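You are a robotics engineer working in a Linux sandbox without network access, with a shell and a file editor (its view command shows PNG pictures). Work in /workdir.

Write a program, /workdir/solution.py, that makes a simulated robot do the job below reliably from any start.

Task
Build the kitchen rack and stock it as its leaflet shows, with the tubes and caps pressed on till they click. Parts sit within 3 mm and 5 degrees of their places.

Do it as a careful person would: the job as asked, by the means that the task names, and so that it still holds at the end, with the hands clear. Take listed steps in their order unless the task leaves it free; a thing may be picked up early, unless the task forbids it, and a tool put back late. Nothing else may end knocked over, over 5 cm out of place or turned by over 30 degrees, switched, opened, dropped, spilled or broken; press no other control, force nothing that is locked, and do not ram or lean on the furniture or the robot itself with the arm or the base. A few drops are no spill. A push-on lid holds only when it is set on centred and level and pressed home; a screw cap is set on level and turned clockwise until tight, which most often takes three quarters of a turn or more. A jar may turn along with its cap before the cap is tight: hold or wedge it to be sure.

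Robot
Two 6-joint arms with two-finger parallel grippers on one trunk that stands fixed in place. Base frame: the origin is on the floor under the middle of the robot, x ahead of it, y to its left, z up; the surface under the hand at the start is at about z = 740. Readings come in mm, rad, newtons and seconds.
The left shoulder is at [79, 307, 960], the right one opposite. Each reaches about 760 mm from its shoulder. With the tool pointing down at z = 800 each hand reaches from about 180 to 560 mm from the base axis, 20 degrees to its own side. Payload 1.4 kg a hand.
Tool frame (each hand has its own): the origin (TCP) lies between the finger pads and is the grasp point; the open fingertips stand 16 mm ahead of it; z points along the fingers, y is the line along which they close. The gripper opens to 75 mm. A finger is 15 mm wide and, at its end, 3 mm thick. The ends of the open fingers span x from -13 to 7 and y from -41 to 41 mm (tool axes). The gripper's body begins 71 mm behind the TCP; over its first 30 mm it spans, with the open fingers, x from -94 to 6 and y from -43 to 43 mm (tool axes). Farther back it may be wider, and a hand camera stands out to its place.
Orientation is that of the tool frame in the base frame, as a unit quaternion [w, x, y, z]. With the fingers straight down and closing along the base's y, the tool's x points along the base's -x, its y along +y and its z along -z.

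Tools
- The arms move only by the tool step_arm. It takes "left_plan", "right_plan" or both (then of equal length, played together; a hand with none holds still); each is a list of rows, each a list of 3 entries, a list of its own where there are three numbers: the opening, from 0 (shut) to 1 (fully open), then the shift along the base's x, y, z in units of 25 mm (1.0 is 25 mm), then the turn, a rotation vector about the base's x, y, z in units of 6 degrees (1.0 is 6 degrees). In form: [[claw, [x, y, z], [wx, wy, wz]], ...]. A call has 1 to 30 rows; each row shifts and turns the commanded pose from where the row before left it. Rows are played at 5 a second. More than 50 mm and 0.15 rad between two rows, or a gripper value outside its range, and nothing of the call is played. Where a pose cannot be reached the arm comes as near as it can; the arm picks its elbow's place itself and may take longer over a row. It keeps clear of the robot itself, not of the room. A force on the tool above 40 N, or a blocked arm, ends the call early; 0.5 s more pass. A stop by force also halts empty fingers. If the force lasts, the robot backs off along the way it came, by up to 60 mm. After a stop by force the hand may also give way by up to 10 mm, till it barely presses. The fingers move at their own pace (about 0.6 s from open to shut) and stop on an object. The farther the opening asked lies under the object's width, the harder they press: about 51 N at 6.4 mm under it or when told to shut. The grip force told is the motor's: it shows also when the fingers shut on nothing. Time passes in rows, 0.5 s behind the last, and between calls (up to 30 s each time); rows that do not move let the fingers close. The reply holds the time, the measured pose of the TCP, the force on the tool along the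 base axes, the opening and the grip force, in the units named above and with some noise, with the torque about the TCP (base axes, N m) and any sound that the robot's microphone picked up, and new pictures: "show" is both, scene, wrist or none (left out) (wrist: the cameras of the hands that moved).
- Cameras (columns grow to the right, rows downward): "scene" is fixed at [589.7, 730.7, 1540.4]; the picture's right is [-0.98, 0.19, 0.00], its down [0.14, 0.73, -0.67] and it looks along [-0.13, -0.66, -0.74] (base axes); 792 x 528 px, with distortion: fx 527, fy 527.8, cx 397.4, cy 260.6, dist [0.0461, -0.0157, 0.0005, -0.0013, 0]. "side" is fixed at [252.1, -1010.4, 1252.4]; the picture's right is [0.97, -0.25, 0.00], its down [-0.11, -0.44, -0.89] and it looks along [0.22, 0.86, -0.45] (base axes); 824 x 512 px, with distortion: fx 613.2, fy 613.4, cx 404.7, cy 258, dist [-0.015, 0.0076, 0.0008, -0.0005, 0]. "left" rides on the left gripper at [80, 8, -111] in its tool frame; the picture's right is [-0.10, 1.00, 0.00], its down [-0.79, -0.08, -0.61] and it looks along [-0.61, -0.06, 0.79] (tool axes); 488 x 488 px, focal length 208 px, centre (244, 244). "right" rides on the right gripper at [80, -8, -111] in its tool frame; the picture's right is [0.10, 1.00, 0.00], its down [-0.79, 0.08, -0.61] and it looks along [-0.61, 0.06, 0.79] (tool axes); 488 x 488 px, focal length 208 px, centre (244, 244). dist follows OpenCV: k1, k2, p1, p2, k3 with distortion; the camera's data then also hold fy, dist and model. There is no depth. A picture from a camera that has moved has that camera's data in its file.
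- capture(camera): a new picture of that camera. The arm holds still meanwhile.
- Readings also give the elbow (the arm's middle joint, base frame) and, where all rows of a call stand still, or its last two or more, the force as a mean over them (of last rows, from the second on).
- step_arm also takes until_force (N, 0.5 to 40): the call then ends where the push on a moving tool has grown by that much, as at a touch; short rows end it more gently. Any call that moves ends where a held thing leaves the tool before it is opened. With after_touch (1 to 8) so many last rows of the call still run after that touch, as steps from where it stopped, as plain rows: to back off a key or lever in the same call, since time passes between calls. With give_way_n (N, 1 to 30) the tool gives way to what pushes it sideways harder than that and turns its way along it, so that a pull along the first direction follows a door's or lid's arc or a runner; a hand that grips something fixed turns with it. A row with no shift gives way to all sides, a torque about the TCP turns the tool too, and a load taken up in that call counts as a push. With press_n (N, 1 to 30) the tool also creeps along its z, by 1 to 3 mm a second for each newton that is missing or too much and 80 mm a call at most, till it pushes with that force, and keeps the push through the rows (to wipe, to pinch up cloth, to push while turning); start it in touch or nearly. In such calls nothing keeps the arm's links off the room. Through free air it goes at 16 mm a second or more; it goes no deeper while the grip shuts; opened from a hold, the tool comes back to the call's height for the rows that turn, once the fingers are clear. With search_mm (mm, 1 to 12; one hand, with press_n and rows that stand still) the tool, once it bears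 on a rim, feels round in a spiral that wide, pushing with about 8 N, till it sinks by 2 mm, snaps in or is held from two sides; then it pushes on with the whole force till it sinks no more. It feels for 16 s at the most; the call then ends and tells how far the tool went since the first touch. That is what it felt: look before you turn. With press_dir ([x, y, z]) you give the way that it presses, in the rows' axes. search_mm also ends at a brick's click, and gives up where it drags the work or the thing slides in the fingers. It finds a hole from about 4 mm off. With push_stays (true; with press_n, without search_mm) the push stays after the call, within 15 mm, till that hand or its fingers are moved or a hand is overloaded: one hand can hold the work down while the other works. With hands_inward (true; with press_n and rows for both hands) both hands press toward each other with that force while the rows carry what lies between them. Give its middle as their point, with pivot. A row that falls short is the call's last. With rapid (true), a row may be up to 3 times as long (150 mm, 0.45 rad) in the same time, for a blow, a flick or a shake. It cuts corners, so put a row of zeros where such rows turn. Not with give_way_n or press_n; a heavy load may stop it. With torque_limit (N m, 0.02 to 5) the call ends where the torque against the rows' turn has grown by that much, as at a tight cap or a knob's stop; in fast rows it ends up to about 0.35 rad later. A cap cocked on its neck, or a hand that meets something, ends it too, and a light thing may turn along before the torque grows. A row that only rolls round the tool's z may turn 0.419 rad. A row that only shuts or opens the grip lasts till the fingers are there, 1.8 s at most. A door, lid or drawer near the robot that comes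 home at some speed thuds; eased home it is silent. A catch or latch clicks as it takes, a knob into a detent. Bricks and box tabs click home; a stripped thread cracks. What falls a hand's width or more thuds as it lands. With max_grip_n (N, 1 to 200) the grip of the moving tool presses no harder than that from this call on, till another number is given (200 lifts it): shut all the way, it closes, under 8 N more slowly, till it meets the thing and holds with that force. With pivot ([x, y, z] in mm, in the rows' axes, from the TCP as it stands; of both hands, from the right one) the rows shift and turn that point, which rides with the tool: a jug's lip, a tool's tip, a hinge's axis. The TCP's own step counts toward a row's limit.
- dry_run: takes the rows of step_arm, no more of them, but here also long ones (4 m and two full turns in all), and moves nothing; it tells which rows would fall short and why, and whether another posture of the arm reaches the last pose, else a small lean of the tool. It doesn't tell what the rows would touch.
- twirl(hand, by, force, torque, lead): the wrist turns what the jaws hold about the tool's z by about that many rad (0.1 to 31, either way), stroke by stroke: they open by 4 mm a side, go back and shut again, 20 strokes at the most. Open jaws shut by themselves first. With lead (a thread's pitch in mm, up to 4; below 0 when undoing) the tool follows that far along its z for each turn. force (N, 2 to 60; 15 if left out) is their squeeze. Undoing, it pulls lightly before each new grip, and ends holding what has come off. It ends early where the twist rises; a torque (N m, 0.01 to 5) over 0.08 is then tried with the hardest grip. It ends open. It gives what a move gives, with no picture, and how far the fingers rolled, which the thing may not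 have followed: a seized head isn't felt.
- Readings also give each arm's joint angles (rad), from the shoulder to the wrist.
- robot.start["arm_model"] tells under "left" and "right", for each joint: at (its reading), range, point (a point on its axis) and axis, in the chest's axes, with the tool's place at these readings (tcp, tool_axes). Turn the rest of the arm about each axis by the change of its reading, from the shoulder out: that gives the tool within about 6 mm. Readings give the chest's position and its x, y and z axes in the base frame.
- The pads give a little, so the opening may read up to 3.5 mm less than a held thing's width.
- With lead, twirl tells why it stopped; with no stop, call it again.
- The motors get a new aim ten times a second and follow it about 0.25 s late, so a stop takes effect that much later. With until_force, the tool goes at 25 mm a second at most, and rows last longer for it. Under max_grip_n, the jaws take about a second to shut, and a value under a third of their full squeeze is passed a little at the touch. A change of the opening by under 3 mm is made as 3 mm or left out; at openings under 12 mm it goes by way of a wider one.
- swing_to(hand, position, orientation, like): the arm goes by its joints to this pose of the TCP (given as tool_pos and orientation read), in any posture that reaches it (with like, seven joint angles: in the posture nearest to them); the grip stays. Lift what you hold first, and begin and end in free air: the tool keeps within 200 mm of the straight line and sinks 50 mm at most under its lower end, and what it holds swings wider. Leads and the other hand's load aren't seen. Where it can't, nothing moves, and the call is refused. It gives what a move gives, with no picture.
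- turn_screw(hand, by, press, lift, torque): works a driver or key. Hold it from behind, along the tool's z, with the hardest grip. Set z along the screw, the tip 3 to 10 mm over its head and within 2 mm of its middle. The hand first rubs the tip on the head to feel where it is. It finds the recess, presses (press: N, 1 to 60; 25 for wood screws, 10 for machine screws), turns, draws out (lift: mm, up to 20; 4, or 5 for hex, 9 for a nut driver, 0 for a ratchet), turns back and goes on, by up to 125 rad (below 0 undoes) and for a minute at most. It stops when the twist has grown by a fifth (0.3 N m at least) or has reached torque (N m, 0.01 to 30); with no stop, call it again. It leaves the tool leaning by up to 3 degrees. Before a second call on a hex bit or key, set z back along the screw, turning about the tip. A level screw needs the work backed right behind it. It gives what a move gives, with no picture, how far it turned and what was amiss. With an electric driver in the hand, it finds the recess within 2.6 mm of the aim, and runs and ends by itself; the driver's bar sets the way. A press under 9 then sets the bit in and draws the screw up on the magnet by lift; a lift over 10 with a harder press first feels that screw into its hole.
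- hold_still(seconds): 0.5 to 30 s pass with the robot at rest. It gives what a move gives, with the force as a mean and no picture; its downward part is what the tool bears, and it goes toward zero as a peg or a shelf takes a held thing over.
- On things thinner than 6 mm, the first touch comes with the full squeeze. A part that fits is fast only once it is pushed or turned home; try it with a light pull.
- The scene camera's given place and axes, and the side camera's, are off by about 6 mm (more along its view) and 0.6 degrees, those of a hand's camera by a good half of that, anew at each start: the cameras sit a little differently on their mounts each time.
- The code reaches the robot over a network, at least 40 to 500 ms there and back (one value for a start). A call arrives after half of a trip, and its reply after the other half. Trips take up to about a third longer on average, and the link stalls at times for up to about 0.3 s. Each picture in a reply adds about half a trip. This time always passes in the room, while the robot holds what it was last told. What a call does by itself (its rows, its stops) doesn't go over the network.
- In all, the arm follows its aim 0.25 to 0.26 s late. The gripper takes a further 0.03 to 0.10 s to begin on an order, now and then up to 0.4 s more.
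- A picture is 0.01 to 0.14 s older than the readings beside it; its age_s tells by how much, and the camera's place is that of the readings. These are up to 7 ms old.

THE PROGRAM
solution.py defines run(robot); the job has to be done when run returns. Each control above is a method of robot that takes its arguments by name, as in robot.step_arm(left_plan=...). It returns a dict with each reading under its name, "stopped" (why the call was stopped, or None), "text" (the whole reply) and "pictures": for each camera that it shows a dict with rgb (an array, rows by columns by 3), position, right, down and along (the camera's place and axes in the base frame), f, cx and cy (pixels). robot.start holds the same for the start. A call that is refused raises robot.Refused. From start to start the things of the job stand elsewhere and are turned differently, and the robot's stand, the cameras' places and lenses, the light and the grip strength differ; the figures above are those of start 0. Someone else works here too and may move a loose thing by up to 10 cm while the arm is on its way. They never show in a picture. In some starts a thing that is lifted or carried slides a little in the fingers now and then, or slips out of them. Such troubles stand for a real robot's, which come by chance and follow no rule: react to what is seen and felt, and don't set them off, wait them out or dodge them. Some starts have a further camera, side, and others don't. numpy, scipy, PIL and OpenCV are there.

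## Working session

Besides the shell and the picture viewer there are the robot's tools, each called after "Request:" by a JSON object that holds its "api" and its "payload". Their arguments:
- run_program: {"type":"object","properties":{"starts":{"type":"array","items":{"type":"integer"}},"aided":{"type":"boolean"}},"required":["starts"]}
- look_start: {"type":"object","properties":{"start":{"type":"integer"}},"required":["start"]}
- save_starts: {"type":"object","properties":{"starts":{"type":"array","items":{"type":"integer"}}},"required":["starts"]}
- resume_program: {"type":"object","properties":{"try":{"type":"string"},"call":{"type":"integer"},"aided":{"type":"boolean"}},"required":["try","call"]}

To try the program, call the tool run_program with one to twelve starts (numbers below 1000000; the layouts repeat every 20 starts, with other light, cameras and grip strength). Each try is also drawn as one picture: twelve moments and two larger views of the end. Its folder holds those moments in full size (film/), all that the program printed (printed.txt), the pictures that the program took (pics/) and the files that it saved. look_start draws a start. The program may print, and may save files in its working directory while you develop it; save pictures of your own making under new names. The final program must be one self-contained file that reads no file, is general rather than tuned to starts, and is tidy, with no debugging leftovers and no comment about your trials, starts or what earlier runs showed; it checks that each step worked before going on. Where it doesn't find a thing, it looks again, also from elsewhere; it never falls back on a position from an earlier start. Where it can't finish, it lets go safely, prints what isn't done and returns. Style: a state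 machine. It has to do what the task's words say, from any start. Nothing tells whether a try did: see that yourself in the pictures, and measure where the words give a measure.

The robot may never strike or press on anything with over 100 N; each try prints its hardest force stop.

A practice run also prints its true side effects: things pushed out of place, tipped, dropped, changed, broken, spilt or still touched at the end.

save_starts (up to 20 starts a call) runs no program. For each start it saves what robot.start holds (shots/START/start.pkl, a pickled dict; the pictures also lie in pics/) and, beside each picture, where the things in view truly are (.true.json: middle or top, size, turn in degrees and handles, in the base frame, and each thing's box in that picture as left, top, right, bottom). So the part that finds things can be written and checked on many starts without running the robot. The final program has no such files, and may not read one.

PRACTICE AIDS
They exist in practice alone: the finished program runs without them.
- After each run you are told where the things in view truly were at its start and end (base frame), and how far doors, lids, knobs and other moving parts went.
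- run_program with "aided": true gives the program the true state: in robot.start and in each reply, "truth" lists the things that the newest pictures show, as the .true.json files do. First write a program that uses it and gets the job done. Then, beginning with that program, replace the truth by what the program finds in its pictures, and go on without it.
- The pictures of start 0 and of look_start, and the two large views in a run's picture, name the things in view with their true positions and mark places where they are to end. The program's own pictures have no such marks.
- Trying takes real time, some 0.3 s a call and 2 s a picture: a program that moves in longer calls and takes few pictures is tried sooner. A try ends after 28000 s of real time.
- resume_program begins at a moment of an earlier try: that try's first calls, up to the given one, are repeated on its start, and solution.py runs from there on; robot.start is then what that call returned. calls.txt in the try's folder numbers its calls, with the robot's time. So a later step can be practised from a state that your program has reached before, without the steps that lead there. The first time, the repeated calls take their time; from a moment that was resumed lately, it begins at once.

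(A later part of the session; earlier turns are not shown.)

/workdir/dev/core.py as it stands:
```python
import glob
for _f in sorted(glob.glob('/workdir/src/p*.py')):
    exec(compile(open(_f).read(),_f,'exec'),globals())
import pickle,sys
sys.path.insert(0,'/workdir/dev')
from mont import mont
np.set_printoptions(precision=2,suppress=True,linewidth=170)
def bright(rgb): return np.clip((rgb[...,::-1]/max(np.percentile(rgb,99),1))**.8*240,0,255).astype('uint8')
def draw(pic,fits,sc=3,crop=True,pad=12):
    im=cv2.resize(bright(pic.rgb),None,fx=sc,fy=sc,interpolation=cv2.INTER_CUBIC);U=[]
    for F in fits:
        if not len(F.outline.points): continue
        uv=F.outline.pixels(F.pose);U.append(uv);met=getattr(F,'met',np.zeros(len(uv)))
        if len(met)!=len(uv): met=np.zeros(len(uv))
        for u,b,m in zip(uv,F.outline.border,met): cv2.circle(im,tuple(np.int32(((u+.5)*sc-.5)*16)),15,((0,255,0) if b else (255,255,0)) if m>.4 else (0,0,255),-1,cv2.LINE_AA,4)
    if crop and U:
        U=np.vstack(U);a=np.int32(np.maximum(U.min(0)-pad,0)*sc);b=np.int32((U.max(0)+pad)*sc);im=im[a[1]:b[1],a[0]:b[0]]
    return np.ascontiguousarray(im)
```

```bash
cd /workdir; cat src/p6_cell.py src/p5_space.py
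```

```text
# ---------------------------------------------------------------- moving and looking

class Trouble(Exception):
    """A step did not go as planned; the state machine looks again and retries."""


# A way in which a thing may have moved: the doubt that it adds, by how much it must better a fit, and a turn about y in degrees.
Slip = collections.namedtuple("Slip", "doubt price turn", defaults=[0])


def least_quality(kind):
    """Tubes mirror the table, so that some of their edges never show; the fingers show all of theirs."""
    return {"tube": 0.45, "fingers": 0.68}.get(family(kind), 0.5)


def rows_of(arm, commands, hold=0):
    """Commanded poses as rows of steps that are short enough, followed by rows that stand still."""
    poses = [arm.command]
    for pose in commands:
        way = twist_of(inverse(poses[-1]) @ pose)
        poses += list(blend(poses[-1], pose, int(max(norm(way[:3]) / 48, norm(way[3:]) / 0.145)) + 1))
    poses += poses[-1:] * hold
    return [[arm.claw, ((b - a)[:3, 3] / 25).tolist(), (twist_of(b @ inverse(a))[3:] / (6 * DEG)).tolist()]
            for a, b in zip(poses, poses[1:])]


class Cell:
    """The robot with all it knows of the table."""

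    def __init__(self, robot):
        self.robot, self.belief, self.rng = robot, Belief(), np.random.default_rng(0)
        self.arms = [Arm(self.belief, name, robot.start) for name in ("left", "right")]
        self.parts, self.sounds, self.to_unseen, self.unsafe, self.bumped = [], [], None, [], False
        self.table_colours = {arm.name: Picture(robot.start["pictures"][arm.name], arm.camera, USUAL_TABLE).true_table_colour(arm.fingers)
                              for arm in self.arms}

    def other(self, arm):
        return self.arms[arm is self.arms[0]]

    def carried_by(self, tray):
        return [p for p in self.parts if p.parent is tray]

    def whole(self, part):
        """The part with all that it carries."""
        return [part] + [each for p in self.carried_by(part) for each in self.whole(p)]

    def solids(self, without=()):
        return [(p.shape, p.pose) for p in self.parts if p not in without]

    def space(self, arm=None, without=(), more=()):
        """Obstacles; those for a moving arm include the other one as it stands."""
        load = self.whole(arm.held) if arm and arm.held else []
        solids = self.solids([*without, *load]) + [*more, *self.unsafe, (ROBOT_STAND, frame())]
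        other = arm and self.other(arm)
        return Space(solids, other and other.balls(other.q, other.opening), self.to_unseen)

    def play(self, arm, commands=(), claw=None, hold=0, show="none", **options):
        """Sends commanded poses to an arm, and takes in the readings."""
        arm.claw = arm.claw if claw is None else float(np.clip(claw / FULL_OPENING, 0, 1))
        rows = rows_of(arm, commands, hold)
        for first in range(0, len(rows), 30):
            last = first + 30 >= len(rows)
            reply = self.robot.step_arm(**{arm.name + "_plan": rows[first:first + 30]}, show=show if last else "none", **options)
            for each in self.arms:
                each.read(reply)
            self.sounds.append(str(reply.get("heard", "")))
            if reply["stopped"] or f"{arm.name} hand out of reach" in reply["text"]:
                arm.command, self.bumped = arm.reading, self.bumped or "force" in str(reply["stopped"])
                if arm.held is not None and "left the tool" in reply["text"]:
                    raise Trouble(f"the {arm.held.kind} slipped out")
                return reply
        arm.command = [arm.command, *commands][-1]
        return reply

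    def reaches(self, arm, commands):
        return "fall short" not in self.robot.dry_run(**{arm.name + "_plan": rows_of(arm, commands)})["text"]

    def glide(self, arm, pose, step=15.0, **options):
        """A straight move; the command keeps the lead that it has on the soft joints."""
        goal = arm.reading_for(pose)
        goal = frame(goal[:3, :3] @ arm.reading[:3, :3].T @ arm.command[:3, :3], (goal - arm.reading + arm.command)[:3, 3])
        way = twist_of(inverse(arm.command) @ goal)
        swing = joint_distance(*joints_for(arm.side, np.array([arm.command, goal]))[0])
        n = int(max(norm(way[:3]), 200 * norm(way[3:]), swing / 3) / step) + 1
        ends = np.r_[8 * np.arange(1, n), 8 * n - np.array([3, 1, 0] if n > 1 else [0])] - 1
        return self.play(arm, blend(arm.command, goal, 8 * n)[ends], **options)

    def approach(self, arm, pose, **options):
        if self.glide(arm, pose, **options)["stopped"]:
            raise Trouble(f"the {arm.name} hand met something")

    def settle(self, arm, pose, tolerance=1.0, tries=4):
        """Small corrections, until the hand is at the pose; one that makes it bear on something is taken back."""
        free = arm.force[2]
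        for _ in range(tries):
            miss, before = twist_of(inverse(arm.pose) @ pose), arm.command
            if np.hypot(norm(miss[:3]), 50 * norm(miss[3:])) < tolerance:
                break
            self.approach(arm, pose, hold=1)
            if arm.force[2] > free + 14:
                self.play(arm, [before], hold=1)
                break

    def travel(self, arm, pose, claw=None):
        """A long move by a free way; the fingers go to a new opening where they have room for it."""
        widest = max(arm.opening, claw or 0)
        for room in (32, 32, 24, 24, 17, 17, 11):
            route = find_route(arm, arm.joints(pose)[0], self.space(arm), room, widest, self.rng)
            if route is not None:
                break
        else:
            raise Trouble(f"no free way for the {arm.name} arm")
        path = np.vstack([arm.q] + [joint_path(a, b, 2)[1:] for a, b in zip(route, route[1:])])
        tools = link_frames(arm.side, path)[-1]
        turn = norm(np.diff(tools[:, :3, :3], axis=0).reshape(-1, 9)) / 2 ** 0.5
        way = np.cumsum(np.r_[0, np.maximum(norm(np.diff(tools[:, :3, 3], axis=0)), turn * 340)])
        top, stops = min(38.0 if arm.held is None else 28.0, 1.2 * room), [way[-1]]
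        while stops[-1] > 0:
            stops.append(stops[-1] - min(top, 4 + 0.7 * (way[-1] - stops[-1]), 10 + 0.5 * stops[-1]))
        rows = np.unique(np.searchsorted(way, stops))
        legs = [(rows, None)]
        if claw is not None and abs(claw - arm.claw * FULL_OPENING) > 1:
            space = self.space(arm)
            room = np.min([space.gaps(*arm.balls(path[rows], w), within=20).min(1) for w in (0, widest / 2, widest)], 0)
            at = room.argmax()
            legs = [(rows[:at + 1], None), (np.r_[rows[at], rows[at], rows[at:]], claw)]
        arm.command = arm.reading
        if any(self.play(arm, tools[leg], opening)["stopped"] for leg, opening in legs) or norm((arm.pose - pose)[:3, 3]) > 40:
            raise Trouble(f"the {arm.name} arm was stopped on its way")

    def picture(self, reply, camera):
        return Picture(reply["pictures"][camera.kind], camera, self.table_colours[camera.kind])

    def screens(self, thing):
        """Whatever may hide the thing."""
        others = [p for p in self.parts if norm(p.place - thing.place) < 420] + [arm.fingers for arm in self.arms]
        return [(p.shape, p.pose) for p in others if p is not thing]

    def fit(self, picture, thing, slips=(), axes=np.eye(4)):
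        """Fits a thing to a picture; where that goes badly and a slip explains it, the slip is taken as real.

        What is on the rack slips with the whole rack."""
        least, whole = least_quality(thing.kind), thing
        while isinstance(whole.parent, Thing):
            whole = whole.parent
        fit = Fit(picture, thing, self.screens(thing))
        best = fit.quality - 0.03 * fit.surprise - (fit.surprise > 6)
        before = kept = whole.local, self.belief.P[whole.at, whole.at].copy()
        for slip in slips if fit.count > 0 and (fit.quality < least + 0.15 or fit.surprise > 3.5) else ():
            whole.local = whole.local @ axes @ spin(1, slip.turn * DEG) @ inverse(axes)
            whole.loosen(slip.doubt, axes)
            other = Fit(picture, thing, self.screens(thing))
            worth = other.quality - slip.price - 0.07 * max(other.surprise - 2.3, 0)
            well_seen = other.count > max(12, thing.shape.radius / 3 * (whole.parent is None))
            if well_seen and other.quality > least + 0.1 and worth > best and other.surprise < 6:
                fit, best, kept = other, worth, (whole.local, self.belief.P[whole.at, whole.at].copy())
            whole.local, self.belief.P[whole.at, whole.at] = before
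        whole.local, self.belief.P[whole.at, whole.at] = kept
        fit.good = fit.quality > least and fit.surprise < 6
        return fit

    def measure(self, picture, thing, slips=(), axes=np.eye(4)):
        """Takes in a thing's fit to a picture if it is good."""
        fit = self.fit(picture, thing, slips, axes)
        if fit.good:
            fit.accept()
        return fit.good

    def look(self, arm):
        """A picture is a little older than the readings, so it is taken again if the arm has not yet come to rest."""
        for _ in range(3):
            before, reply = arm.q, self.play(arm, hold=2, show="wrist")
            if joint_distance(before, arm.q) < 8:
                break
        return self.picture(reply, arm.camera)

    def idle(self, arm):
        """Whether the arm is parked."""
        return norm(arm.pose[:3, 3] - arm.berth[:3, 3]) < 40

    def park(self, arm):
        """Takes an arm up and out of the other's way."""
        if not self.idle(arm):
            self.travel(arm, arm.berth)

    def view(self, arm, target, distance, toward):
        """Takes a picture of a place from well above the table, looking as nearly along the given way as the arm can."""
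        azimuth, tilt, roll = np.mgrid[0:360:30, 0:61:10, 0:360:30].reshape(3, -1) * DEG
        sight = frame(p=target) @ aimed(azimuth, tilt) @ spin(2, roll)
        tools = sight @ shift(z=-distance) @ spin(0, -22 * DEG) @ inverse(arm.camera.local)
        q, slack = arm.joints(tools)
        cost = angle_between(sight[:, :3, 2], toward) / DEG + joint_distance(q, arm.q) / 40 + 12 * np.abs(q[:, 5])
        order = [i for i in np.argsort(cost) if slack[i] > 15 and tools[i, 2, 3] > TABLE_Z + 120][:150]
        if order:
            self.park(self.other(arm))
            places, radii = arm.balls(q[order], FULL_OPENING, arm.load)
            free = (self.space(arm).gaps(places, radii) > 25).all(1) & (places[..., 2] - radii > TABLE_Z + 95).all(1)
            if free.any():
                self.travel(arm, tools[order[free.argmax()]], FULL_OPENING if arm.held is None else None)
                return self.look(arm)
        raise Trouble(f"the {arm.name} arm can't look there")
# ---------------------------------------------------------------- free space

ROBOT_STAND = Shape([block((-178, 178), (-440, 440), (780, 1020))], STEEL,
                    blocks=[(0, 0, 178, 440, 0, 780, 868), (60, 300, 70, 70, 70, 858, 1020)])
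TRAVEL_FLOOR, UNSEEN_TOP = TABLE_Z + 58, TABLE_Z + 300


def on_grid(grid, places):
    """The values of a grid over the table, under these places."""
    at = (places[..., :2] - TABLE_GRID[0, 0, :2]) / GRID_STEP
    return map_coordinates(grid, np.moveaxis(at, -1, 0), order=1, mode="nearest")


class Space:
    """What an arm has to keep clear of: solids given as (shape, pose), the other arm's balls,
    and what may stand where the table was not seen, given as a grid of distances."""

    def __init__(self, solids, other_arm=None, to_unseen=None):
        self.solids = [(shape, inverse(pose)) for shape, pose in solids]
        self.other, self.to_unseen = other_arm, to_unseen

    def gaps(self, places, radii, within=40.0):
        """Each ball's distance from the nearest obstacle, where that is under the given reach."""
        flat = places.reshape(-1, 3)
        size = np.broadcast_to(radii, places.shape[:-1]).ravel()
        nearest = np.full(len(flat), np.inf)
        low, high = flat.min(0) - within - size.max(), flat.max(0) + within + size.max()
        for shape, to_shape in self.solids:
            centre = -to_shape[:3, 3] @ to_shape[:3, :3]
            if norm(centre - np.clip(centre, low, high)) < shape.radius:
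                local = flat @ to_shape[:3, :3].T + to_shape[:3, 3]
                near = np.flatnonzero(np.maximum(shape.low - local, local - shape.high).max(1) < within + size)
                nearest[near] = np.minimum(nearest[near], shape.distance(local[near]))
        if self.to_unseen is not None:
            nearest = np.minimum(nearest, outside(on_grid(self.to_unseen, flat), flat[:, 2] - UNSEEN_TOP))
        if self.other is not None:
            centres, sizes = self.other
            far, which = cKDTree(centres).query(flat, 3, distance_upper_bound=within + 110)
            nearest = np.minimum(nearest, (far - np.append(sizes, 0)[which]).min(1) - 15)
        return np.minimum(nearest - size, within).reshape(places.shape[:-1])


def clearance(space, shape, poses, within=40.0):
    """How far a solid is from all else, at each of these poses."""
    return space.gaps(apply(poses, shape.balls[:, :3]), shape.balls[:, 3], within=within).min(-1)


def joint_path(a, b, step):
    """Joint angles from a to b, about step mm of the hand's way apart."""
    n = int(joint_distance(a, b) / step) + 2
    return a + np.linspace(0, 1, n)[:, None] * (b - a)


def joint_distance(a, b):
    return norm((a - b) * (550, 450, 380, 220, 200, 130))


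def waypoints(arm, goal, rng):
    """Joint angles worth passing through: above and around both ends of a way, and with the arm drawn up between them."""
    nodes = []
    for end in (arm.q, goal):
        tool = arm.tool_at(end)
        inward = -unit((tool[:3, 3] - (60, 300 * arm.side, 0)) * (1, 1, 0))
        steps = [Z * up + inward * back for up, back in ((40, 0), (90, 20), (150, 50), (220, 110), (50, 70), (110, 140))]
        steps += [-80 * tool[:3, 2], 100 * Z, 170 * Z, *rng.uniform((-110, -110, 10), (110, 110, 220), (8, 3))]
        q, slack = arm.joints(moved(tool[None], np.array(steps)))
        nodes += list(q[slack > 3])
    for _ in range(30):
        high = arm.q + rng.uniform(-0.2, 1.2, 6) * (goal - arm.q)
        high[1:3] = rng.uniform(-0.3, 0.8), rng.uniform(1.5, 2.3)
        high[3] = rng.uniform(-0.3, 0.1) + (arm.q[1:4].sum() + goal[1:4].sum()) / 2 - high[1:3].sum()
        nodes.append(np.clip(high, JOINT_LOW + 0.05, JOINT_HIGH - 0.05))
    return np.array(nodes)


def find_route(arm, goal, space, room, opening, rng):
    """Joint angles to pass from where the arm is to the goal, with this much room but near the ends; or None."""
    def gaps(path):
        places, radii = arm.balls(path, opening, arm.load)
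        return np.c_[space.gaps(places, radii), places[..., 2] - radii - TRAVEL_FLOOR]

    def free(path):
        way = np.array([joint_distance(path, end) for end in ends])
        way = np.maximum(way[..., None] - 150 * (at_ends[:, None] > 15), 0)
        need = np.minimum((at_ends[:, None] - 2 + room / 250 * way).min(0), room)
        leans = upright and (arm.tool_at(path) @ arm.held.local)[:, 2, 2] < np.cos(40 * DEG)
        return (gaps(path) > need).all(1) & ~np.array(leans)

    ends, between = np.array([arm.q, goal]), waypoints(arm, goal, rng)
    at_ends, upright = gaps(ends), arm.held is not None and arm.held.shape.radius > 80
    nodes = np.vstack([ends, between[free(between)]])
    cost, checked = joint_distance(nodes[:, None], nodes) + 60, set()
    for _ in range(300):
        length, before = dijkstra(cost, False, 1, return_predecessors=True)
        if length[0] > 1e5:
            break
        way = [0]
        while way[-1] != 1:
            way.append(before[way[-1]])
        for leg in zip(way, way[1:]):
            if leg not in checked and not free(joint_path(*nodes[list(leg)], 14)).all():
                cost[leg] = cost[leg[::-1]] = 1e6
                break
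            checked.add(leg)
        else:
            return nodes[way]
    return None
```

```bash
cd /workdir; grep -n "" runs/053_start178/log.txt | sed -n '/#150/,/#170/p' | cut -c1-260 | head -70
```

```text
124:  look #150 l long tub q0.89 n47 s1.3 [ 1.6  0.6 -0.1][-0.4  0.4  0.1] 
125:== #150 t340.7 choose 
126:== #150 t340.7 take long tube left cost -0.3 from [264.7  52.8 750.9] to [274.2  -4.3 803.5] base grip 14 at [0. 0. 0.] open 55.0/40.0 z [-0.47, -0.44, -0.77] -> z [-0.53, -0.55, -0.64] x [-0.44, -0.46, 0.77] slack 54 116
127:  look #154 l long tub q0.68 n29 s3.1 f0.58 v0.15 [ 3.2  2.6 -2. ][-0.3  0.6  0.2]  | long tub q0.73 n76 s0.8 f0.66 v1.00 [-0.5 -0.8  1.5][ 0.4  0.1 -0. ] 
128:  look #156 l long tub q0.55 n35 s2.0 [ 1.4  0.4 -1.4][-0.1  0.5 -0. ]  | long tub NO q0.57 n35 s2.0 f0.69 v0.31 [ 1.8  0.4 -2.2][-0.   0.4 -0. ]  | long tub q0.77 n75 s0.9 f0.57 v1.00 [-0.2  0.  -0. ][ 0.  -0.2 -0.1] 
129:    #159 t363.1  lead [-0.2  0.4 -3.6] F[ 1.4 -0.1  5.3] w20.7 g56.7
130:  look #161 l long tub q0.84 n59 s1.8 [-1.  -0.   1.2][-0.5  0.4 -0. ] 
131:== #161 t366.6 bring 
132:   ?? #163 stopped in row 5 (left hand): the held thing left the tool; the commanded pose is now the measured one
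133:   !! #163 t375.6 stopped in row 5 (left hand): the held thing left the tool; the commanded pose is now the measured one 
134:bring: the long tube slipped out
135:== #163 t375.6 recover 
136:   !! #164 t376.9  thud
137:    #165 t378.9  lead [ 1.  -0.5  0.7] F[ 2.5 -1.3 -1.2] w54.7 g0.0
138:== #167 t382.0 find_parts 
139:  look #171 r 
140:  look #175 l 
141:  look #177 l 
142:  look #179 l short tu NO q0.58 n31 s0.6
143:  look #181 l 
144:  look #183 l 
145:  look #185 l 
146:  look #188 r 
147:  look #191 l 
148:  look #194 r 
149:  look #197 l 
150:  look #200 r short tu NO q0.82 n54 s2.8 f0.89 v0.95
151:  look #202 r 
152:  look #205 l blue box NO q0.92 n54 s3.5 f0.77 v0.50
153:  look #208 r 
154:  look #211 l 
155:  look #214 r 
156:  look #217 l 
157:  look #219 l 
158:  look #222 r 
159:  look #225 l 
160:  look #228 r orange s NO q0.87 n39 s1.4 f0.00 v0.00 | yellow b NO q0.57 n44 s2.1 | yellow b NO q0.58 n44 s1.7 f0.16 v0.66 | long tub NO q0.12 n51 s1.4 | long tub NO q0.14 n45 s2.6 f0.32 v1.00
161:  look #230 r long tub NO q0.65 n11 s1.7 f0.52 v0.53
162:  look #232 r 
163:  look #234 r 
164:  look #236 r 
165:  look #238 r 
166:  look #240 r 
167:  look #243 l short tu NO q0.61 n21 s1.1 f0.72 v0.57
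168:  look #245 l 
169:  look #247 l 
170:  look #249 l 
171:== #249 t854.4 choose 
172:== #249 t854.4 take long tube left cost 0.8 from [323.1 127.4 751. ] to [486.  -81.1 803.4] base grip 0 at [0. 0. 0.] open 40.0/40.0 z [0.43, 0.18, -0.88] -> z [-0.12, -0.87, -0.47] x [0.06, 0.47, -0.88] slack 23 75
173:  look #253 l cap q0.89 n30 s1.7 f0.82 v1.00 [ 1.7 -1.1  1.1][ 0.1 -0.3 -0.1] T[-1 -4  0]t0/0 | long tub q0.81 n46 s0.6 f0.81 v1.00 [-0.3 -0.4  1.3][ 0.3  0.  -0. ] T[-1 -2  0]t90/90
174:  look #255 l cap q0.88 n32 s1.1 f0.82 v1.00 [0.6 0.2 0.2][ 0.2 -0.1  0. ] T[-1 -4  0]t0/0 | long tub q0.79 n47 s1.1 f0.80 v1.00 [-0.8 -0.3  0. ][-0.2  0.  -0. ] T[-1 -2  0]t90/90
175:    #258 t885.8  lead [2.8 1.6 0.2] F[-0.7 -0.4  1.9] w21.1 g56.8
176:  look #260 l long tub q0.81 n28 s0.7 [ 0.3  0.1 -0.2][-0.2  0.   0. ] T[-2 -3 -1]t90/90
177:== #260 t889.4 bring 
178:  look #263 l long tub q0.72 n27 s0.9 [-0.4  0.   0. ][ 0.1 -0.5  0. ] T[-4 -5  0]t180/1 | base q0.81 n45 s3.0 [ 3.7  3.1 -0.1][ 0.2 -0.4 -0.1] T[-1 -4 -2]y-0t0/0 | long tub q0.79 n21 s2.0 [-0.5 -1.5 -0. ][ 0.3 -0.3 -0.3] T[-3 -4 -1]t0/0
179:  look #266 l long tub q0.73 n27 s0.6 [-0.2 -0.   0.1][ 0.1  0.2 -0. ] T[-3 -4  0]t179/1 | base q0.83 n56 s1.5 [0.  0.8 0.1][0.1 0.1 0.1] T[-1 -3 -2]y-0t0/0 | long tub q0.77 n23 s1.4 [-0.5 -0.2 -0.5][ 0.  -0.1  0. ] T[-3 -4  0]t0/0
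180:  look #269 l long tub q0.66 n27 s0.6 [-0.2  0.   0. ][ 0.1  0.2 -0. ] T[-3 -3  0]t179/1 | base q0.84 n68 s0.8 [-0.1  0.  -0.1][-0.   0.   0.1] T[-1 -3 -2]y-0t0/0 | long tub q0.74 n29 s0.8 [-0.3 -0.   0.2][ 0.  -0.1 -0. ] T[-3 -4  0]t0/1
181:== #270 t908.7 fit 
182:    #271 t910.2 miss [-0.7  0.4 13.5] [ 0.  -0.  -0.1] lead [ 0.5 -0.4 -1.2] F[ 0.1 -0.1  0.7] w21.1 g56.8
183:    #272 t911.7 miss [-0.2  0.1 13.8] [ 0.  -0.  -0.1] lead [ 0.7 -0.7 -2.9] F[-6.6  3.2  1.5] w21.1 g56.8
184:    #273 t913.2 miss [ 0.4 -0.2 10.1] [-0.  -0.2 -0.1] lead [ 0.5 -0.1 -4. ] F[-0.5  0.8  2. ] w21.1 g57.4
185:    #274 t914.7 miss [ 0.4 -0.1  4.4] [ 0.1  0.  -0.1] lead [ 0.2 -0.2 -3.5] F[-1.8  0.9  2.1] w21.1 g56.9
186:    #275 t916.2 miss [ 0.6 -0.   2.1] [ 0.1 -0.  -0.1] lead [-0.1 -0.5 -3.5] F[-3.   1.3  2. ] w21.1 g56.6
187:    #277 t918.2 miss [-0.4  0.8 -2.2] [-0.1  0.4 -0.1] lead [ -5.6  10.9 -21.1] F[-2.9  2.  10.3] w21.1 g56.6
188:    #278 t919.8 miss [-2.1  1.3 -4.4] [ 0.   0.8 -0.1] lead [ -9.9  21.1 -35.1] F[-1.2  0.8 15. ] w21.1 g57.2
189:    #279 t921.5 miss [-4.6  3.  -8.1] [0.2 1.2 0. ] lead [-12.5  27.4 -42.9] F[ 2.  -0.3 19.7] w21.1 g56.9
190:    #280 t923.2 miss [-4.6  2.9 -9.1] [0.5 1.7 0. ] lead [-17.4  36.3 -52. ] F[-1.3  0.9 23. ] w21.1 g57.6
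191:   !! #281 t924.9  snap
192:    #281 t924.9 miss [ -5.8   3.9 -12.4] [0.6 1.7 0. ] lead [-21.   42.3 -56.7] F[ 0.4 -0.4 25. ] w21.1 g57.7
193:    #282 t926.7 miss [-0.4  0.3 -0.7] [-0.4  0.   0.1] lead [ 1.5  0.1 -2.1] F[-0.5  0.  -0.5] w21.1 g56.9
```

```bash
cd /workdir; ls runs/053_start178 | grep -v '^[vs]0' | head -40; sed -n 160,168p runs/053_start178/calls.txt | cut -c1-250; cat dev/snap.py; cat dev/trace.py | head -150
```

```text
calls.txt
ck0019_choose.pkl
ck0019_find_parts.pkl
ck0019_take.pkl
ck0029_bring.pkl
ck0031_fit.pkl
ck0037_release.pkl
ck0040_choose.pkl
ck0040_take.pkl
ck0050_bring.pkl
ck0052_fit.pkl
ck0056_release.pkl
ck0059_choose.pkl
ck0059_tow.pkl
ck0069_choose.pkl
ck0069_tow.pkl
ck0078_choose.pkl
ck0078_take.pkl
ck0092_bring.pkl
ck0104_fit.pkl
ck0116_release.pkl
ck0119_choose.pkl
ck0119_take.pkl
ck0128_bring.pkl
ck0137_fit.pkl
ck0147_release.pkl
ck0150_choose.pkl
ck0150_take.pkl
ck0161_bring.pkl
ck0163_recover.pkl
ck0167_find_parts.pkl
ck0249_choose.pkl
ck0249_take.pkl
ck0260_bring.pkl
ck0270_fit.pkl
ck0282_release.pkl
ck0285_choose.pkl
ck0285_recover.pkl
ck0287_find_parts.pkl
ck0365_choose.pkl
160 365.4 s step_arm
161 366.6 s step_arm
162 373.9 s step_arm
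163 375.6 s step_arm
164 376.9 s step_arm
165 378.9 s step_arm
166 380.7 s step_arm
167 382.0 s step_arm
168 387.1 s step_arm
from core import *
import core,types
class _Dummy: pass
def _load(f):
    class U(pickle.Unpickler):
        def persistent_load(s,p): return None if p=='robot' else SHAPES[p[1:]] if p[0]=='S' else getattr(core,p[1:])
    return U(open(f,'rb')).load()
def rdir(run): return '/workdir/runs/'+run.replace('_','_start')
@functools.cache
def colours(run):
    o={}
    for n in snaps(run)[1::-1]:
        c,p=snap(run,n,dict(left=USUAL_TABLE,right=USUAL_TABLE));o[p.camera.kind]=p.true_table_colour(p.camera.parent.fingers)
    return o
def snap(run,n,tc=None):
    c,cam,reply,data,png,move=_load(f'{rdir(run)}/s{n:04d}.pkl');data['rgb']=cv2.imdecode(png,1);reply['pictures']={cam.kind:data}
    c.reply,c.move=reply,move;upgrade(c)
    if tc or int(run[:3])<30: c.table_colours=tc or colours(run)
    return c,c.picture(reply,cam)
def upgrade(c):
    if not hasattr(c,'unsafe'):
        c.unsafe=[];c.lost={}
        if not hasattr(c.belief,'things'): c.belief.things=[*c.parts,c.probe]+[t for a in c.arms for t in (a.fingers,a.camera)]
        for p in c.parts:
            if not hasattr(p,'evidence'): p.evidence=-3 if p.kind=='short tube' else 3
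def snaps(run): return sorted(int(f[-8:-4]) for f in glob.glob(rdir(run)+'/s[0-9]*.pkl'))
def ck(run,name): return _load(glob.glob(f'{rdir(run)}/ck{name}*.pkl')[0])
COL={'base':(60,160,60),'beige shelf':(170,200,210),'orange shelf':(40,130,240),'cap':(0,120,0),'blue box':(220,120,40),'pink box':(200,120,240),'yellow box':(0,210,230),'long tube':(60,60,60),'short tube':(140,140,140)}
def topmap(c,s='',sc=2.5):
    W,H=int(1600/sc),int(950/sc);im=np.full((H,W,3),255,'uint8');px=lambda p:np.int32(np.c_[(800-p[:,1])/sc,(1000-p[:,0])/sc])
    if getattr(c,'to_edge',None) is not None:
        G=TABLE_GRID.reshape(-1,3)
        for u,e,f in zip(px(G),c.to_edge.ravel(),c.to_unseen.ravel()):
            if e==0: cv2.circle(im,tuple(map(int,u)),2,(170,170,255) if f<0 else (225,225,225),-1)
    for t in c.parts: cv2.fillConvexPoly(im,cv2.convexHull(px(apply(t.pose,t.shape.corners))),COL[t.kind])
    for y in (300,-300): cv2.circle(im,tuple(map(int,px(np.array([[60,y,0]]))[0])),int(600/sc),(200,200,200),1)
    cv2.putText(im,str(s),(5,20),0,.6,(0,0,0));cv2.rectangle(im,(0,0),(W-1,H-1),(0,0,0));return im
def start_of(run):
    import json
    o,_=snap(run,0);pics={}
    for k in('left','right'):
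        d=json.load(open(f'{rdir(run)}/pics/000_{k}.json'));d['rgb']=cv2.imread(f'{rdir(run)}/pics/000_{k}.png')[...,::-1];pics[k]=d
    class R: start=dict(o.reply,pictures=pics)
    return R


# ================= DEV TRACE
import sys,os,pickle,time,traceback,io
np.set_printoptions(precision=1,suppress=True,linewidth=220)
_NAME={'base':'rack base','beige shelf':'rack shelf','orange shelf':'rack shelf','cap':'corner cap','blue box':'food bag box','pink box':'glove box','yellow box':'baking paper box'}
class _Spy:
    def __init__(s,r): s.r=r;s.start=s.last=r.start;s.Refused=r.Refused;s.n=0;s.npic=0
    def __getattr__(s,k):
        f=getattr(s.r,k)
        def g(**kw):
            s.n+=1;r=f(**kw)
            if k=='dry_run':
                if 'fall short' in r['text']: print(f'   ?? #{s.n} dry',r['text'][:200])
                return r
            s.last=r
            x=' / '.join(l for l in r['text'].split('\n') if not l.startswith(('left_','right_','chest','t:','left joints','right joints','truth','heard','stops so far')) and l.strip())[:300]
            if x: print(f'   ?? #{s.n}',x)
            if r.get('stopped') or r.get('heard'): print(f'   !! #{s.n} t{r["t"]}',r.get('stopped') or '',r.get('heard') or '')
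            return r
        return g
def _truth(c,t):
    mid=apply(t.pose,t.shape.middle[None])[0]
    T=[x for x in c.robot.last.get('truth',[]) if x['name']==_NAME.get(t.kind,t.kind)]
    x=min(T,key=lambda x:norm(np.array(x['centre'])-mid),default=None)
    if x is None or norm(x['centre']-mid)>120: return ''
    return f"T{(x['centre']-mid).round().astype(int)}"+(f"y{(x['yaw']-heading(t.pose[:3,0])/DEG+90)%180-90:.0f}" if t.shape.radius>60 else '')+f"t{x['tilt']}/{np.degrees(np.arccos(np.clip(t.pose[2,2],-1,1))):.0f}"
_CALLS=[]
_S=dict(fits=[],pic=None,c=None)
def _flush():
    pic,F,c=_S['pic'],_S['fits'],_S['c']
    if pic is None: return
    rgb=pic.rgb;im=cv2.resize(np.clip((rgb[...,::-1]/max(np.percentile(rgb,99),1))**.8*240,0,255).astype('uint8'),None,fx=2,fy=2,interpolation=cv2.INTER_CUBIC)
    for f in F:
        if not len(f.outline.points): continue
        uv=f.outline.pixels(f.pose);met=getattr(f,'met',np.zeros(len(uv)))
        if len(met)!=len(uv): met=np.zeros(len(uv))
        for u,b,m in zip(uv,f.outline.border,met): cv2.circle(im,tuple(np.int32(np.clip((u+.5)*2-.5,-99,2000)*16)),15,((0,255,0) if b else (255,255,0)) if m>.4 else (0,0,255),-1,cv2.LINE_AA,4)
    cv2.imwrite(f'v{pic.n:04d}.jpg',im,[cv2.IMWRITE_JPEG_QUALITY,85])
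    txt=[f"{f.kind[:8]}{'' if f.acc else ' NO'} q{f.quality:.2f} n{f.count:.0f} s{f.surprise:.1f}{getattr(f,'v','')} {f.step[:3]}{np.degrees(f.step[3:])} {f.tr}" for f in F if f.count and f.kind!='probe']
    if _S.get('state') in('look_around','find_parts'): txt=[t.split(' [')[0] for t in txt if ' NO' in t]
    print(f'  look #{pic.n} {pic.camera.kind[0]}',' | '.join(txt));_S['pic']=None;_S['fits']=[]
def _patch():
    fi,fa,pi,pl=Fit.__init__,Fit.accept,Cell.picture,Cell.play
    def init(s,picture,thing,*a,**k):
        fi(s,picture,thing,*a,**k);s.acc=False;s.kind=thing.kind;s.tr=_truth(_S['c'],thing) if _S['c'] and thing.kind in SHAPES else ''
        if picture is _S['pic'] and thing.kind!='probe': _S['fits'].append(s)
    def acc(s):
        fa(s);s.acc=True;s.tr=_truth(_S['c'],s.thing) if _S['c'] and s.thing.kind in SHAPES else ''
    def pic(s,reply,camera):
        _flush()
        with open(f's{s.robot.n:04d}.pkl','wb') as o: _P(o).dump((s,camera,{k:v for k,v in reply.items() if k!='pictures'},{k:v for k,v in reply['pictures'][camera.kind].items() if k!='rgb'},cv2.imencode('.png',reply['pictures'][camera.kind]['rgb'])[1],getattr(_S.get('job'),'move',None)))
        p=pi(s,reply,camera);p.n=s.robot.n;_S.update(pic=p,c=s);return p
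    def play(s,arm,commands=(),*a,**k):
        _flush();c0,q0=arm.command,arm.q;r=pl(s,arm,commands,*a,**k)
        _CALLS.append((s.robot.n,_S.get('state'),arm.side,c0,arm.command,q0,arm.q,arm.force,np.array(r[arm.name+'_torque']),arm.held and arm.held.kind,len(commands),k.get('hold',0),bool(r['stopped']),arm.pose))
        if _S.get('state') in('fit','tow') or 'claw' in k:
            m=_S['job'].move;miss=''
            if arm.held is not None and hasattr(m,'turn'):
                G=s.over(m,0)@m.part.local;miss=f'miss {(m.part.pose-G)[:3,3]} {np.degrees(twist_of(m.part.pose@inverse(G))[3:])}'
            print(f"    #{s.robot.n} t{r['t']} {miss} lead {(arm.command-arm.reading)[:3,3]} F{arm.force} w{arm.opening} g{r[arm.name+'_grasp_force']}")
        return r
    Fit.__init__,Fit.accept,Cell.picture,Cell.play=init,acc,pic,play
    ju=Colours.judge
    def judge(s,pose):
        v=ju(s,pose)
        if _S['fits'] and _S['fits'][-1].outline.shape is s.shape and not hasattr(_S['fits'][-1],'v'): _S['fits'][-1].v=f' f{v.filled:.2f} v{v.in_view:.2f}'
        return v
    Colours.judge=judge
    me=Cell.measure
    def measure(s,picture,thing,*a,**k):
        r=me(s,picture,thing,*a,**k)
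        if _S.get('state')=='check' and family(thing.kind)=='box': print('   BOX',thing.kind,r,thing.local[:2,3],round(np.degrees(np.arcsin(thing.local[1,0])),1),'sight',unit(thing.place-picture.camera.place).round(1).tolist())
        return r
    Cell.measure=measure
    st=Job.step
    def step(s,state):
        _flush();_S.update(state=state.__name__,job=s,c=s.cell);R=s.robot
        if state.__name__ in('choose','take','bring','fit','tow','find_parts','recover','finish','release','check'): _save(s,state.__name__,f'ck{R.n:04d}_{state.__name__}.pkl')
        m=s.move;d=''
        if state.__name__=='take':
            P=m.part.pose@m.hold;Q=m.goal@m.turn@GRIPS[m.part.kind].poses[m.grip]
            d=f"{m.part.kind} {m.arm.name} cost {m.cost:.1f} from {m.part.place} to {m.goal[:3,3]} {m.tray.kind if m.tray else 'table'} grip {m.grip} at {GRIPS[m.part.kind].points[m.grip]} open {m.opening}/{m.release} z {P[:3,2].round(2).tolist()} -> z {Q[:3,2].round(2).tolist()} x {Q[:3,0].round(2).tolist()} slack {m.arm.joints(P)[1]:.0f} {m.arm.joints(Q)[1]:.0f}"
        if state.__name__=='tow': d=f"{m.part.kind} {m.arm.name} {m.part.place} way {m.way} z {(m.part.pose@m.hook)[:3,2].round(2).tolist()}"
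        print(f"== #{R.n} t{R.last['t']} {state.__name__} {d}")
        r=st(s,state);_flush();return r
    Job.step=step
def _deaf():
    if not _DEAF: return
    po,cl,isf=Handler.press_on,Handler.clicked,Handler.is_fast;n=collections.Counter();full=PRESS_FORCES
    def press_on(s,move):
        global PRESS_FORCES
        n[move.part.kind]+=1;k=n[move.part.kind];s.deaf=k in(1,4);PRESS_FORCES=(5,) if k==2 else full
        r=po(s,move);print('  DEAFTEST',move.part.kind,k,'heard',cl(s),'says',r);return r
    Handler.press_on=press_on;Handler.clicked=lambda s:cl(s) and not s.deaf
_DEAF=False
_REGRIP=False
def _regrip():
    if not _REGRIP: return
    po,bd=Handler.press_on,Handler.bear_down
    def press_on(s,move):
        s.skip=True;return po(s,move)
    def bear_down(s,move):
        if s.skip: s.skip=False;print('  FORCED REGRIP')
        else: bd(s,move)
    Handler.press_on,Handler.bear_down=press_on,bear_down
class _P(pickle.Pickler):
    def persistent_id(s,o):
        if isinstance(o,_Spy): return 'robot'
        if isinstance(o,Shape):
            for k,v in SHAPES.items():
                if v is o: return 'S'+k
        if isinstance(o,type) and globals().get(o.__name__) is o and o.__module__==Job.__module__: return 'C'+o.__name__
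def _save(job,state,f):
    with open(f,'wb') as o: _P(o).dump((job,state,job.cell.robot.n))
def _load(f,robot):
    class U(pickle.Unpickler):
        def persistent_load(s,p): return robot if p=='robot' else SHAPES[p[1:]] if p[0]=='S' else globals()[p[1:]]
    return U(open(f,'rb')).load()
def run(robot):
    out=sys.stdout;sys.stdout=open('log.txt','w',buffering=1);R=_Spy(robot);_patch();_deaf();_regrip();t0=time.process_time()
    try:
        if robot.start['t']>1:
            job,state,R.n=_load(open('/workdir/dev/resume.txt').read().strip(),R)
            for a in job.cell.arms: a.read(robot.start)
            job.__dict__.setdefault('checks',0);job.plan.__dict__.setdefault('shifted',set())
            state=getattr(job,state)
            while state is not None: state=job.step(state)
        else: Job(R).run()
    except BaseException: traceback.print_exc(file=sys.stdout)
    pickle.dump(_CALLS,open('joints.pkl','wb'));_flush();print('END t',R.last['t'],'calls',R.n,'cpu',round(time.process_time()-t0))
    L=open('log.txt').read().split('\n');print('\n'.join([l[:150] for l in L if l and l[0] not in ' ='][-8:]),file=out)
```

```bash
cd /workdir; cat src/p4_arm.py; cat src/p7_plan.py
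```

```text
# ---------------------------------------------------------------- arms

def camera_mount(side):
    """Where a hand's camera is meant to sit, in the tool's axes."""
    right, along = np.array([-0.0977 * side, 0.9952, 0]), np.array([-0.61, -0.0597 * side, 0.7902])
    return frame(Rotation.from_matrix(np.c_[right, np.cross(along, right), along]).as_matrix(), (80.6, 8 * side, -110.6))


class Arm:
    """One arm: its readings, its command, and the model of how the true pose departs from them."""

    REST = spread(0.9, 0.9, 0.3, 0.3)

    def __init__(self, belief, name, readings):
        self.belief, self.name, self.side = belief, name, 1 if name == "left" else -1
        self.offsets = belief.add(np.array([1, 1, 1, 2, 2, 2]) * DEG, np.array([0, 0.4, 0, 0, 0, 0]) * DEG)
        self.waves = belief.add(np.full(12, 0.5 * DEG))
        self.backlash = belief.add(np.full(6, 0.08 * DEG), 0.08 * DEG)
        self.footing = belief.add(spread(6, 4, 0.6, 0.3), np.array([0, 0, 0, 0, -0.6 * DEG, 0]))
        self.rest = belief.add(self.REST)
        self.berth = shift(280, 520 * self.side, 1030) @ aimed(45 * DEG * self.side, 15 * DEG)
        self.q, self.lag, self.held, self.opening = None, np.zeros(6), None, -1
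        self.fingers = Thing(belief, "fingers", None, frame(), spread(0.1, 0.1, 0.05, 0.05), self)
        self.read(readings)
        self.command, self.claw = self.reading, min(1.0, self.opening / FULL_OPENING)
        self.camera = Thing(belief, name, None, camera_mount(self.side), spread(2.5, 3.5, 0.4, 0.4), self)

    def read(self, readings):
        w, x, y, z = readings[self.name + "_orientation"]
        self.reading = frame(Rotation.from_quat([x, y, z, w]).as_matrix(), readings[self.name + "_tool_pos"])
        self.force = np.array(readings.get(self.name + "_mean force", readings[self.name + "_ft_force"]), float)
        opening = readings[self.name + "_gripper_width"]
        if abs(opening - self.opening) > 0.25:
            self.opening, self.fingers.shape = opening, hand_shape(opening)
        q = joints_for(self.side, self.reading)[0]
        if self.q is not None and np.abs(q - self.q).max() > 0.0015:
            self.lag = np.clip(self.lag + (q - self.q) / (0.15 * DEG), -1, 1)
            keep = np.exp(-norm(q - self.q) / 0.8 - 0.04)
            belief = self.belief
            belief.x[self.rest] *= keep
            belief.P[self.rest] *= keep
            belief.P[:, self.rest] *= keep
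            belief.loosen(self.rest, self.REST * np.sqrt(1 - keep ** 2))
        self.q = q

    def joint_errors(self, q):
        x = self.belief.x
        return x[self.offsets] + x[self.waves][:6] * np.sin(q) + x[self.waves][6:] * np.cos(q) - x[self.backlash] * self.lag

    @property
    def foot(self):
        origin = shift(60, 300 * self.side, 920)
        return origin @ nudge(self.belief.x[self.footing]) @ inverse(origin)

    @property
    def links(self):
        return [self.foot @ T for T in link_frames(self.side, self.q + self.joint_errors(self.q))]

    @property
    def pose(self):
        """Where the tool truly is."""
        return self.tool_at(self.q)

    def tool_at(self, q):
        return self.foot @ link_frames(self.side, q + self.joint_errors(q))[-1] @ nudge(self.belief.x[self.rest])

    def jacobian(self):
        belief, signs = self.belief, (-self.side, 1, 1, 1, self.side, self.side)
        axes = np.array([s * adjoint(T)[:, 3 + k] for T, k, s in zip(self.links, (2, 1, 1, 1, 0, 2), signs)]).T
        J = belief.columns(self.offsets, axes)
        J[:, self.waves] = np.c_[axes * np.sin(self.q), axes * np.cos(self.q)]
        J[:, self.backlash] = -axes * self.lag
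        J[:, self.footing] = adjoint(shift(60, 300 * self.side, 920))
        J[:, self.rest] = adjoint(self.pose)
        return J

    def joints(self, tool):
        """Joint readings at which the tool truly has these poses, and the slack left there."""
        q, slack = joints_for(self.side, inverse(self.foot) @ tool @ inverse(nudge(self.belief.x[self.rest])))
        q = q - self.joint_errors(q - self.joint_errors(q))
        return q, np.minimum(slack, joint_slack(q))

    def reading_for(self, tool):
        return link_frames(self.side, self.joints(tool)[0])[-1]

    def balls(self, q, opening, load=None):
        """Places and radii of balls that fill the hand, the forearm and a load (shape, pose in the hand)."""
        hand = hand_balls(self.side, opening)
        if load is not None:
            hand = np.vstack([hand, np.c_[apply(load[1], load[0].balls[:, :3]), load[0].balls[:, 3]]])
        links = link_frames(self.side, q + self.joint_errors(q))
        places = [apply(self.tool_at(q), hand[:, :3]), apply(links[2], FOREARM_BALLS[:, :3]), apply(links[3], WRIST_BALLS[:, :3])]
        return np.concatenate(places, -2), np.r_[hand[:, 3], FOREARM_BALLS[:, 3], WRIST_BALLS[:, 3]]

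    @property
    def load(self):
        return None if self.held is None else (self.held.shape, self.held.local)


# ---------------------------------------------------------------- choosing grips

HOVER = 45.0
# Near full stretch the joints' friction reads as a great force, which stops the arm.
LEAST_SLACK = 7.0
HALF_TURN = spin(2, np.array([0, np.pi]))
FIRM_PRESS, MOST_LEAD = 38, 105
# How far beyond its peg a part is aimed, try by try; a soft wrist draws one that falls short onto the peg.
AIMS = (-1, -3.5, 1.5, -6, 4)

# The leaflet: each step's part, the tray that it goes on, and its places there.
STEPS = [("long tube", "base", PEGS + 60.5 * Z), ("blue box", "base", [TRAY_FLOOR * Z]), ("beige shelf", "base", [103 * Z]),
         ("short tube", "beige shelf", PEGS + 48 * Z), ("pink box", "beige shelf", [TRAY_FLOOR * Z]),
         ("orange shelf", "beige shelf", [78 * Z]), ("cap", "orange shelf", PEGS + TRAY_RIM * Z),
         ("yellow box", "orange shelf", [TRAY_FLOOR * Z])]


def clicks(kind):
    """Whether a part of this kind is pressed onto a peg."""
    return family(kind) in ("tube", "cap")


def rack_at(site):
    """For each step, the poses that its parts have in a rack whose base has this pose."""
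    poses = {"base": [site]}
    for kind, tray, places in STEPS:
        poses[kind] = [poses[tray][0] @ shift(*place) for place in places]
    return poses


def rack_before(site, kind):
    """The solids that stand while a part of this kind is fetched."""
    poses = rack_at(site)
    built = list(poses)[:list(poses).index(kind) + clicks(kind)]
    return [(SHAPES[k], pose) for k in built for pose in poses[k]]


def rack_outline(site, kind):
    """A generous block round all that stands while a part of this kind is fetched."""
    top = max(apply(pose, shape.corners)[:, 2].max() for shape, pose in rack_before(site, kind))
    return slab(TRAY_HALF[0] + 10, TRAY_HALF[1] + 10, top + 8 - site[2, 3]), site


def pinch(point, turn, down, reach):
    """The tool's pose with its pads on a point and its fingertips reach mm further down."""
    dx, _, dz = down @ turn[:3, :3]
    lowest = max(7 * dx, -4.7 * dx) + FINGERTIP * dz
    from_tip = (dx + FINGERTIP * dz - lowest + reach) / (dx / 4 + dz)
    return shift(*point) @ turn @ shift(from_tip / 4 - 1, 0, from_tip - FINGERTIP)


class Grips:
    """The ways to hold one kind of part, as poses of the tool in the part's axes, each with a cost."""

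    def __init__(self, kind):
        shape, self.family = SHAPES[kind], family(kind)
        top, rows = shape.high[2], []
        if self.family == "tube":
            self.width, self.opening = 2 * TUBE_RADIUS, 40.0
            for lean, at in itertools.product((-28, -22, -15, 0, 15, 30, 40, 48, 55), (0, top - 24, top - 14)):
                if lean < 10 or at == 0:
                    rows.append(((0, 0, at), aimed(0, (90 + lean) * DEG), X, 8.0, at / 30))
            rows += [((0, 0, 10 - top), aimed(0, (90 + lean) * DEG), X, 8.0, 4) for lean in (40, 48, 55)]
            rows += [((0, 0, top - 8), aimed(0, lean * DEG), -Z, 8.0, 6) for lean in (0, 25)]
        elif self.family == "cap":
            self.width, self.opening = 2 * CAP_RADIUS, 42.0
            rows = [((0, 0, 12), aimed(0, lean * DEG), -Z, 9.0 - 3 * (lean > 50), abs(lean - 25) / 40)
                    for lean in (-10, 0, 10, 20, 30, 38, 44, 48, 52, 55)]
            rows += [((0, 0, 12), aimed(0, lean * DEG), -Z, reach, 3) for lean, reach in ((-30, 9), (-42, 8), (-50, 7.5), (62, 9), (70, 9.5))]
            rows += [((0, 0, 9), aimed(0, lean * DEG), Z, 8.0, 3) for lean in (-132, -140, 150)]
            rows += [((0, 0, 10.5), aimed(0, s * lean * DEG), s * X, 8.0, 3) for lean in (60, 85, 110, 130) for s in (1, -1)]
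        elif self.family == "box":
            self.width, self.opening = BOX_WIDTH, FULL_OPENING
            for lean, at in itertools.product((-25, -12, 0, 12, 25, 35, 45, 52, 60), (0, -20, -45)):
                rows.append(((at, 0, top - 14), aimed(0, lean * DEG), -Z, 15.0, (at / 22) ** 2 + abs(lean) / 90))
        else:
            self.width, self.opening = TRAY_WALL, 20.0
            a, b = np.array(TRAY_HALF) - TRAY_WALL / 2
            for lean, side in itertools.product((-20, 0, 15, 30, 40, 48, 55), (1, -1)):
                turn = aimed(0, lean * DEG)
                rows += [((at, side * b, 13), turn, -Z, 7.0, (at / 30) ** 2) for at in (0, -25, -50)]
                rows += [((side * a, at, 13), spin(2, np.pi / 2) @ turn, -Z, 7.0, 0.7 + (at / 25) ** 2) for at in (0, -20)]
        self.points = np.array([row[0] for row in rows], float)
        self.poses = np.array([pinch(*row[:4]) for row in rows])
        self.costs = np.array([row[4] for row in rows])

    def alike(self, upright):
        """Turns that leave the part looking the same."""
        round_about = spin(2, np.arange(0, 360, 12) * DEG)
        if self.family == "tube":
            over = spin(0, np.array([0, np.pi]))
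            return (over[:, None] @ round_about).reshape(-1, 4, 4) if upright else over
        return round_about if self.family == "cap" else HALF_TURN

    def slants(self, picking):
        """Ways to meet the part, as (turn, opening, cost); a tube met out of square turns into line as the fingers shut."""
        found = [(frame(), self.opening, 0)]
        if clicks(self.family):
            found.append((frame(), self.width + 9, 2))
        if self.family == "tube" and picking:
            found += [(spin(0, s * a * DEG), opening, cost) for a, opening, cost in ((15, 55, 2), (30, 68, 4), (45, 75, 8)) for s in (1, -1)]
        return found

    def tools(self, pose, slant):
        """The tool's poses for every symmetry and grip, with the part at the pose."""
        about = frame(p=self.points)
        return pose @ self.alike(abs(pose[2, 2]) > 0.7)[:, None] @ (about @ slant @ inverse(about) @ self.poses)


GRIPS = {kind: Grips(kind) for kind in SHAPES}


@functools.cache
def blindness(kind, side):
    """For each grip on a shelf, a cost for how little of the tubes and the tray below the hand's camera sees past it."""
    poses, (tube, tray) = rack_at(frame()), ("long tube", "base") if kind == "beige shelf" else ("short tube", "beige shelf")
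    along = np.outer(np.linspace(-1, 1, 8), Z * SHAPES[tube].high[2])
    marks = np.vstack([apply(pose, along) for pose in poses[tube]] + [apply(poses[tray][0], around(24) * (*TRAY_HALF, 0) * 1.1 + Z * TRAY_RIM)])
    held, hand, seen = moved(poses[kind][0], 18 * Z), hand_shape(TRAY_WALL), []
    for tool in held @ GRIPS[kind].poses:
        to_camera = inverse(tool @ camera_mount(side))
        local = apply(to_camera, marks)
        shows = np.abs(local[:, :2]).max(1) < 1.1 * local[:, 2]
        for shape, pose in (SHAPES[kind], to_camera @ held), (hand, to_camera @ tool):
            shows &= shape.depth(inverse(pose)[:3, 3], unit(local) @ pose[:3, :3]) > norm(local)
        seen.append(shows.sum())
    return np.interp(seen, (0, 4, 8, 16), (14, 3.5, 1.5, 0))


def hazard(arm, tools, opening, width, space, target, pressing, least_slack):
    """How tight it is to lower the hand to each pose, and to press there; infinite where it can't be done."""
    q, slack = arm.joints(tools)
    slack = np.minimum(slack, arm.joints(moved(tools, Z * HOVER))[1] + 4)
    cost = np.where(slack > least_slack, np.interp(slack, (7, 14, 25, 40), (8, 3, 0.7, 0)), np.inf)
    if pressing and (able := np.isfinite(cost)).any():
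        pressed = bearing_down(arm.side, q[able], np.zeros(3), FIRM_PRESS)
        lead = norm((link_frames(arm.side, pressed)[-1] - tools[able])[:, :3, 3])
        from_stand = Space([(ROBOT_STAND, frame())]).gaps(*arm.balls(pressed, width)).min(1)
        cost[able] += np.where((from_stand > 5) & (joint_slack(pressed) > 0), np.maximum(lead - MOST_LEAD + 20, 0) / 14, np.inf)
    if (able := np.isfinite(cost)).any():
        places, radii = arm.balls(q[able], opening)
        finger = np.arange(len(radii)) < 2 * len(FINGER_BALLS)
        tip = finger & (radii < 4)
        on_the_way = places + Z * np.array([0, 14, 28, HOVER])[:, None, None, None]
        shut = arm.balls(q[able], min(opening, width))[0]
        room = space.gaps(np.concatenate([on_the_way, shut[None]]), radii, within=22).min(0) + 6 * tip
        room = np.minimum(room, places[..., 2] - radii - TABLE_Z + np.where(tip, 20, 4 * finger)).min(1)
        own = target.gaps(places, radii, within=5)
        fits = (own > np.where(finger, 0.5, 4)).all(1) & ((places[..., 2] - radii).min(1) > TABLE_Z + 0.8) & (room > 7)
        cost[able] += np.where(fits, 6 * (1 - np.minimum(room, 20) / 20) ** 2, np.inf)
    return cost


class Stance:
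    """For each grip, an arm's best way to a part at a pose: its cost, and the tool's pose in the part's axes."""

    def __init__(self, arm, kind, pose, space, picking=False, on_rack=False, least_slack=LEAST_SLACK):
        grips, pressing = GRIPS[kind], on_rack and clicks(kind)
        self.arm, self.pose, n = arm, pose, len(grips.costs)
        self.cost, self.local, self.opening = np.full(n, np.inf), np.zeros((n, 4, 4)), np.zeros(n)
        target = Space([(SHAPES[kind], pose)])
        for slant, opening, extra in grips.slants(picking and abs(pose[2, 2]) < 0.7):
            tools, worth = grips.tools(pose, slant), np.flatnonzero(self.cost > extra)
            cost = hazard(arm, tools[:, worth], opening, grips.width, space, target, pressing, least_slack) + extra
            if pressing:
                camera_above_peg = (tools[:, worth] @ arm.camera.local)[..., 2, 3] - pose[2, 3] - SHAPES[kind].low[2]
                cost += np.interp(camera_above_peg, (-20, 0, 25), (8, 4, 0))
            for column, g in enumerate(worth):
                best = cost[:, column].argmin()
                if cost[best, column] < self.cost[g]:
                    self.cost[g], self.local[g], self.opening[g] = cost[best, column], inverse(pose) @ tools[best, g], opening
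        if on_rack and family(kind) == "shelf":
            self.cost += blindness(kind, arm.side)
        if on_rack and family(kind) == "box":
            camera_past_end = np.abs((grips.poses @ arm.camera.local)[:, 0, 3]) - SHAPES[kind].high[0]
            self.cost += np.interp(camera_past_end, (-14, -6, 16, 26), (2, 7, 7, 0))
```

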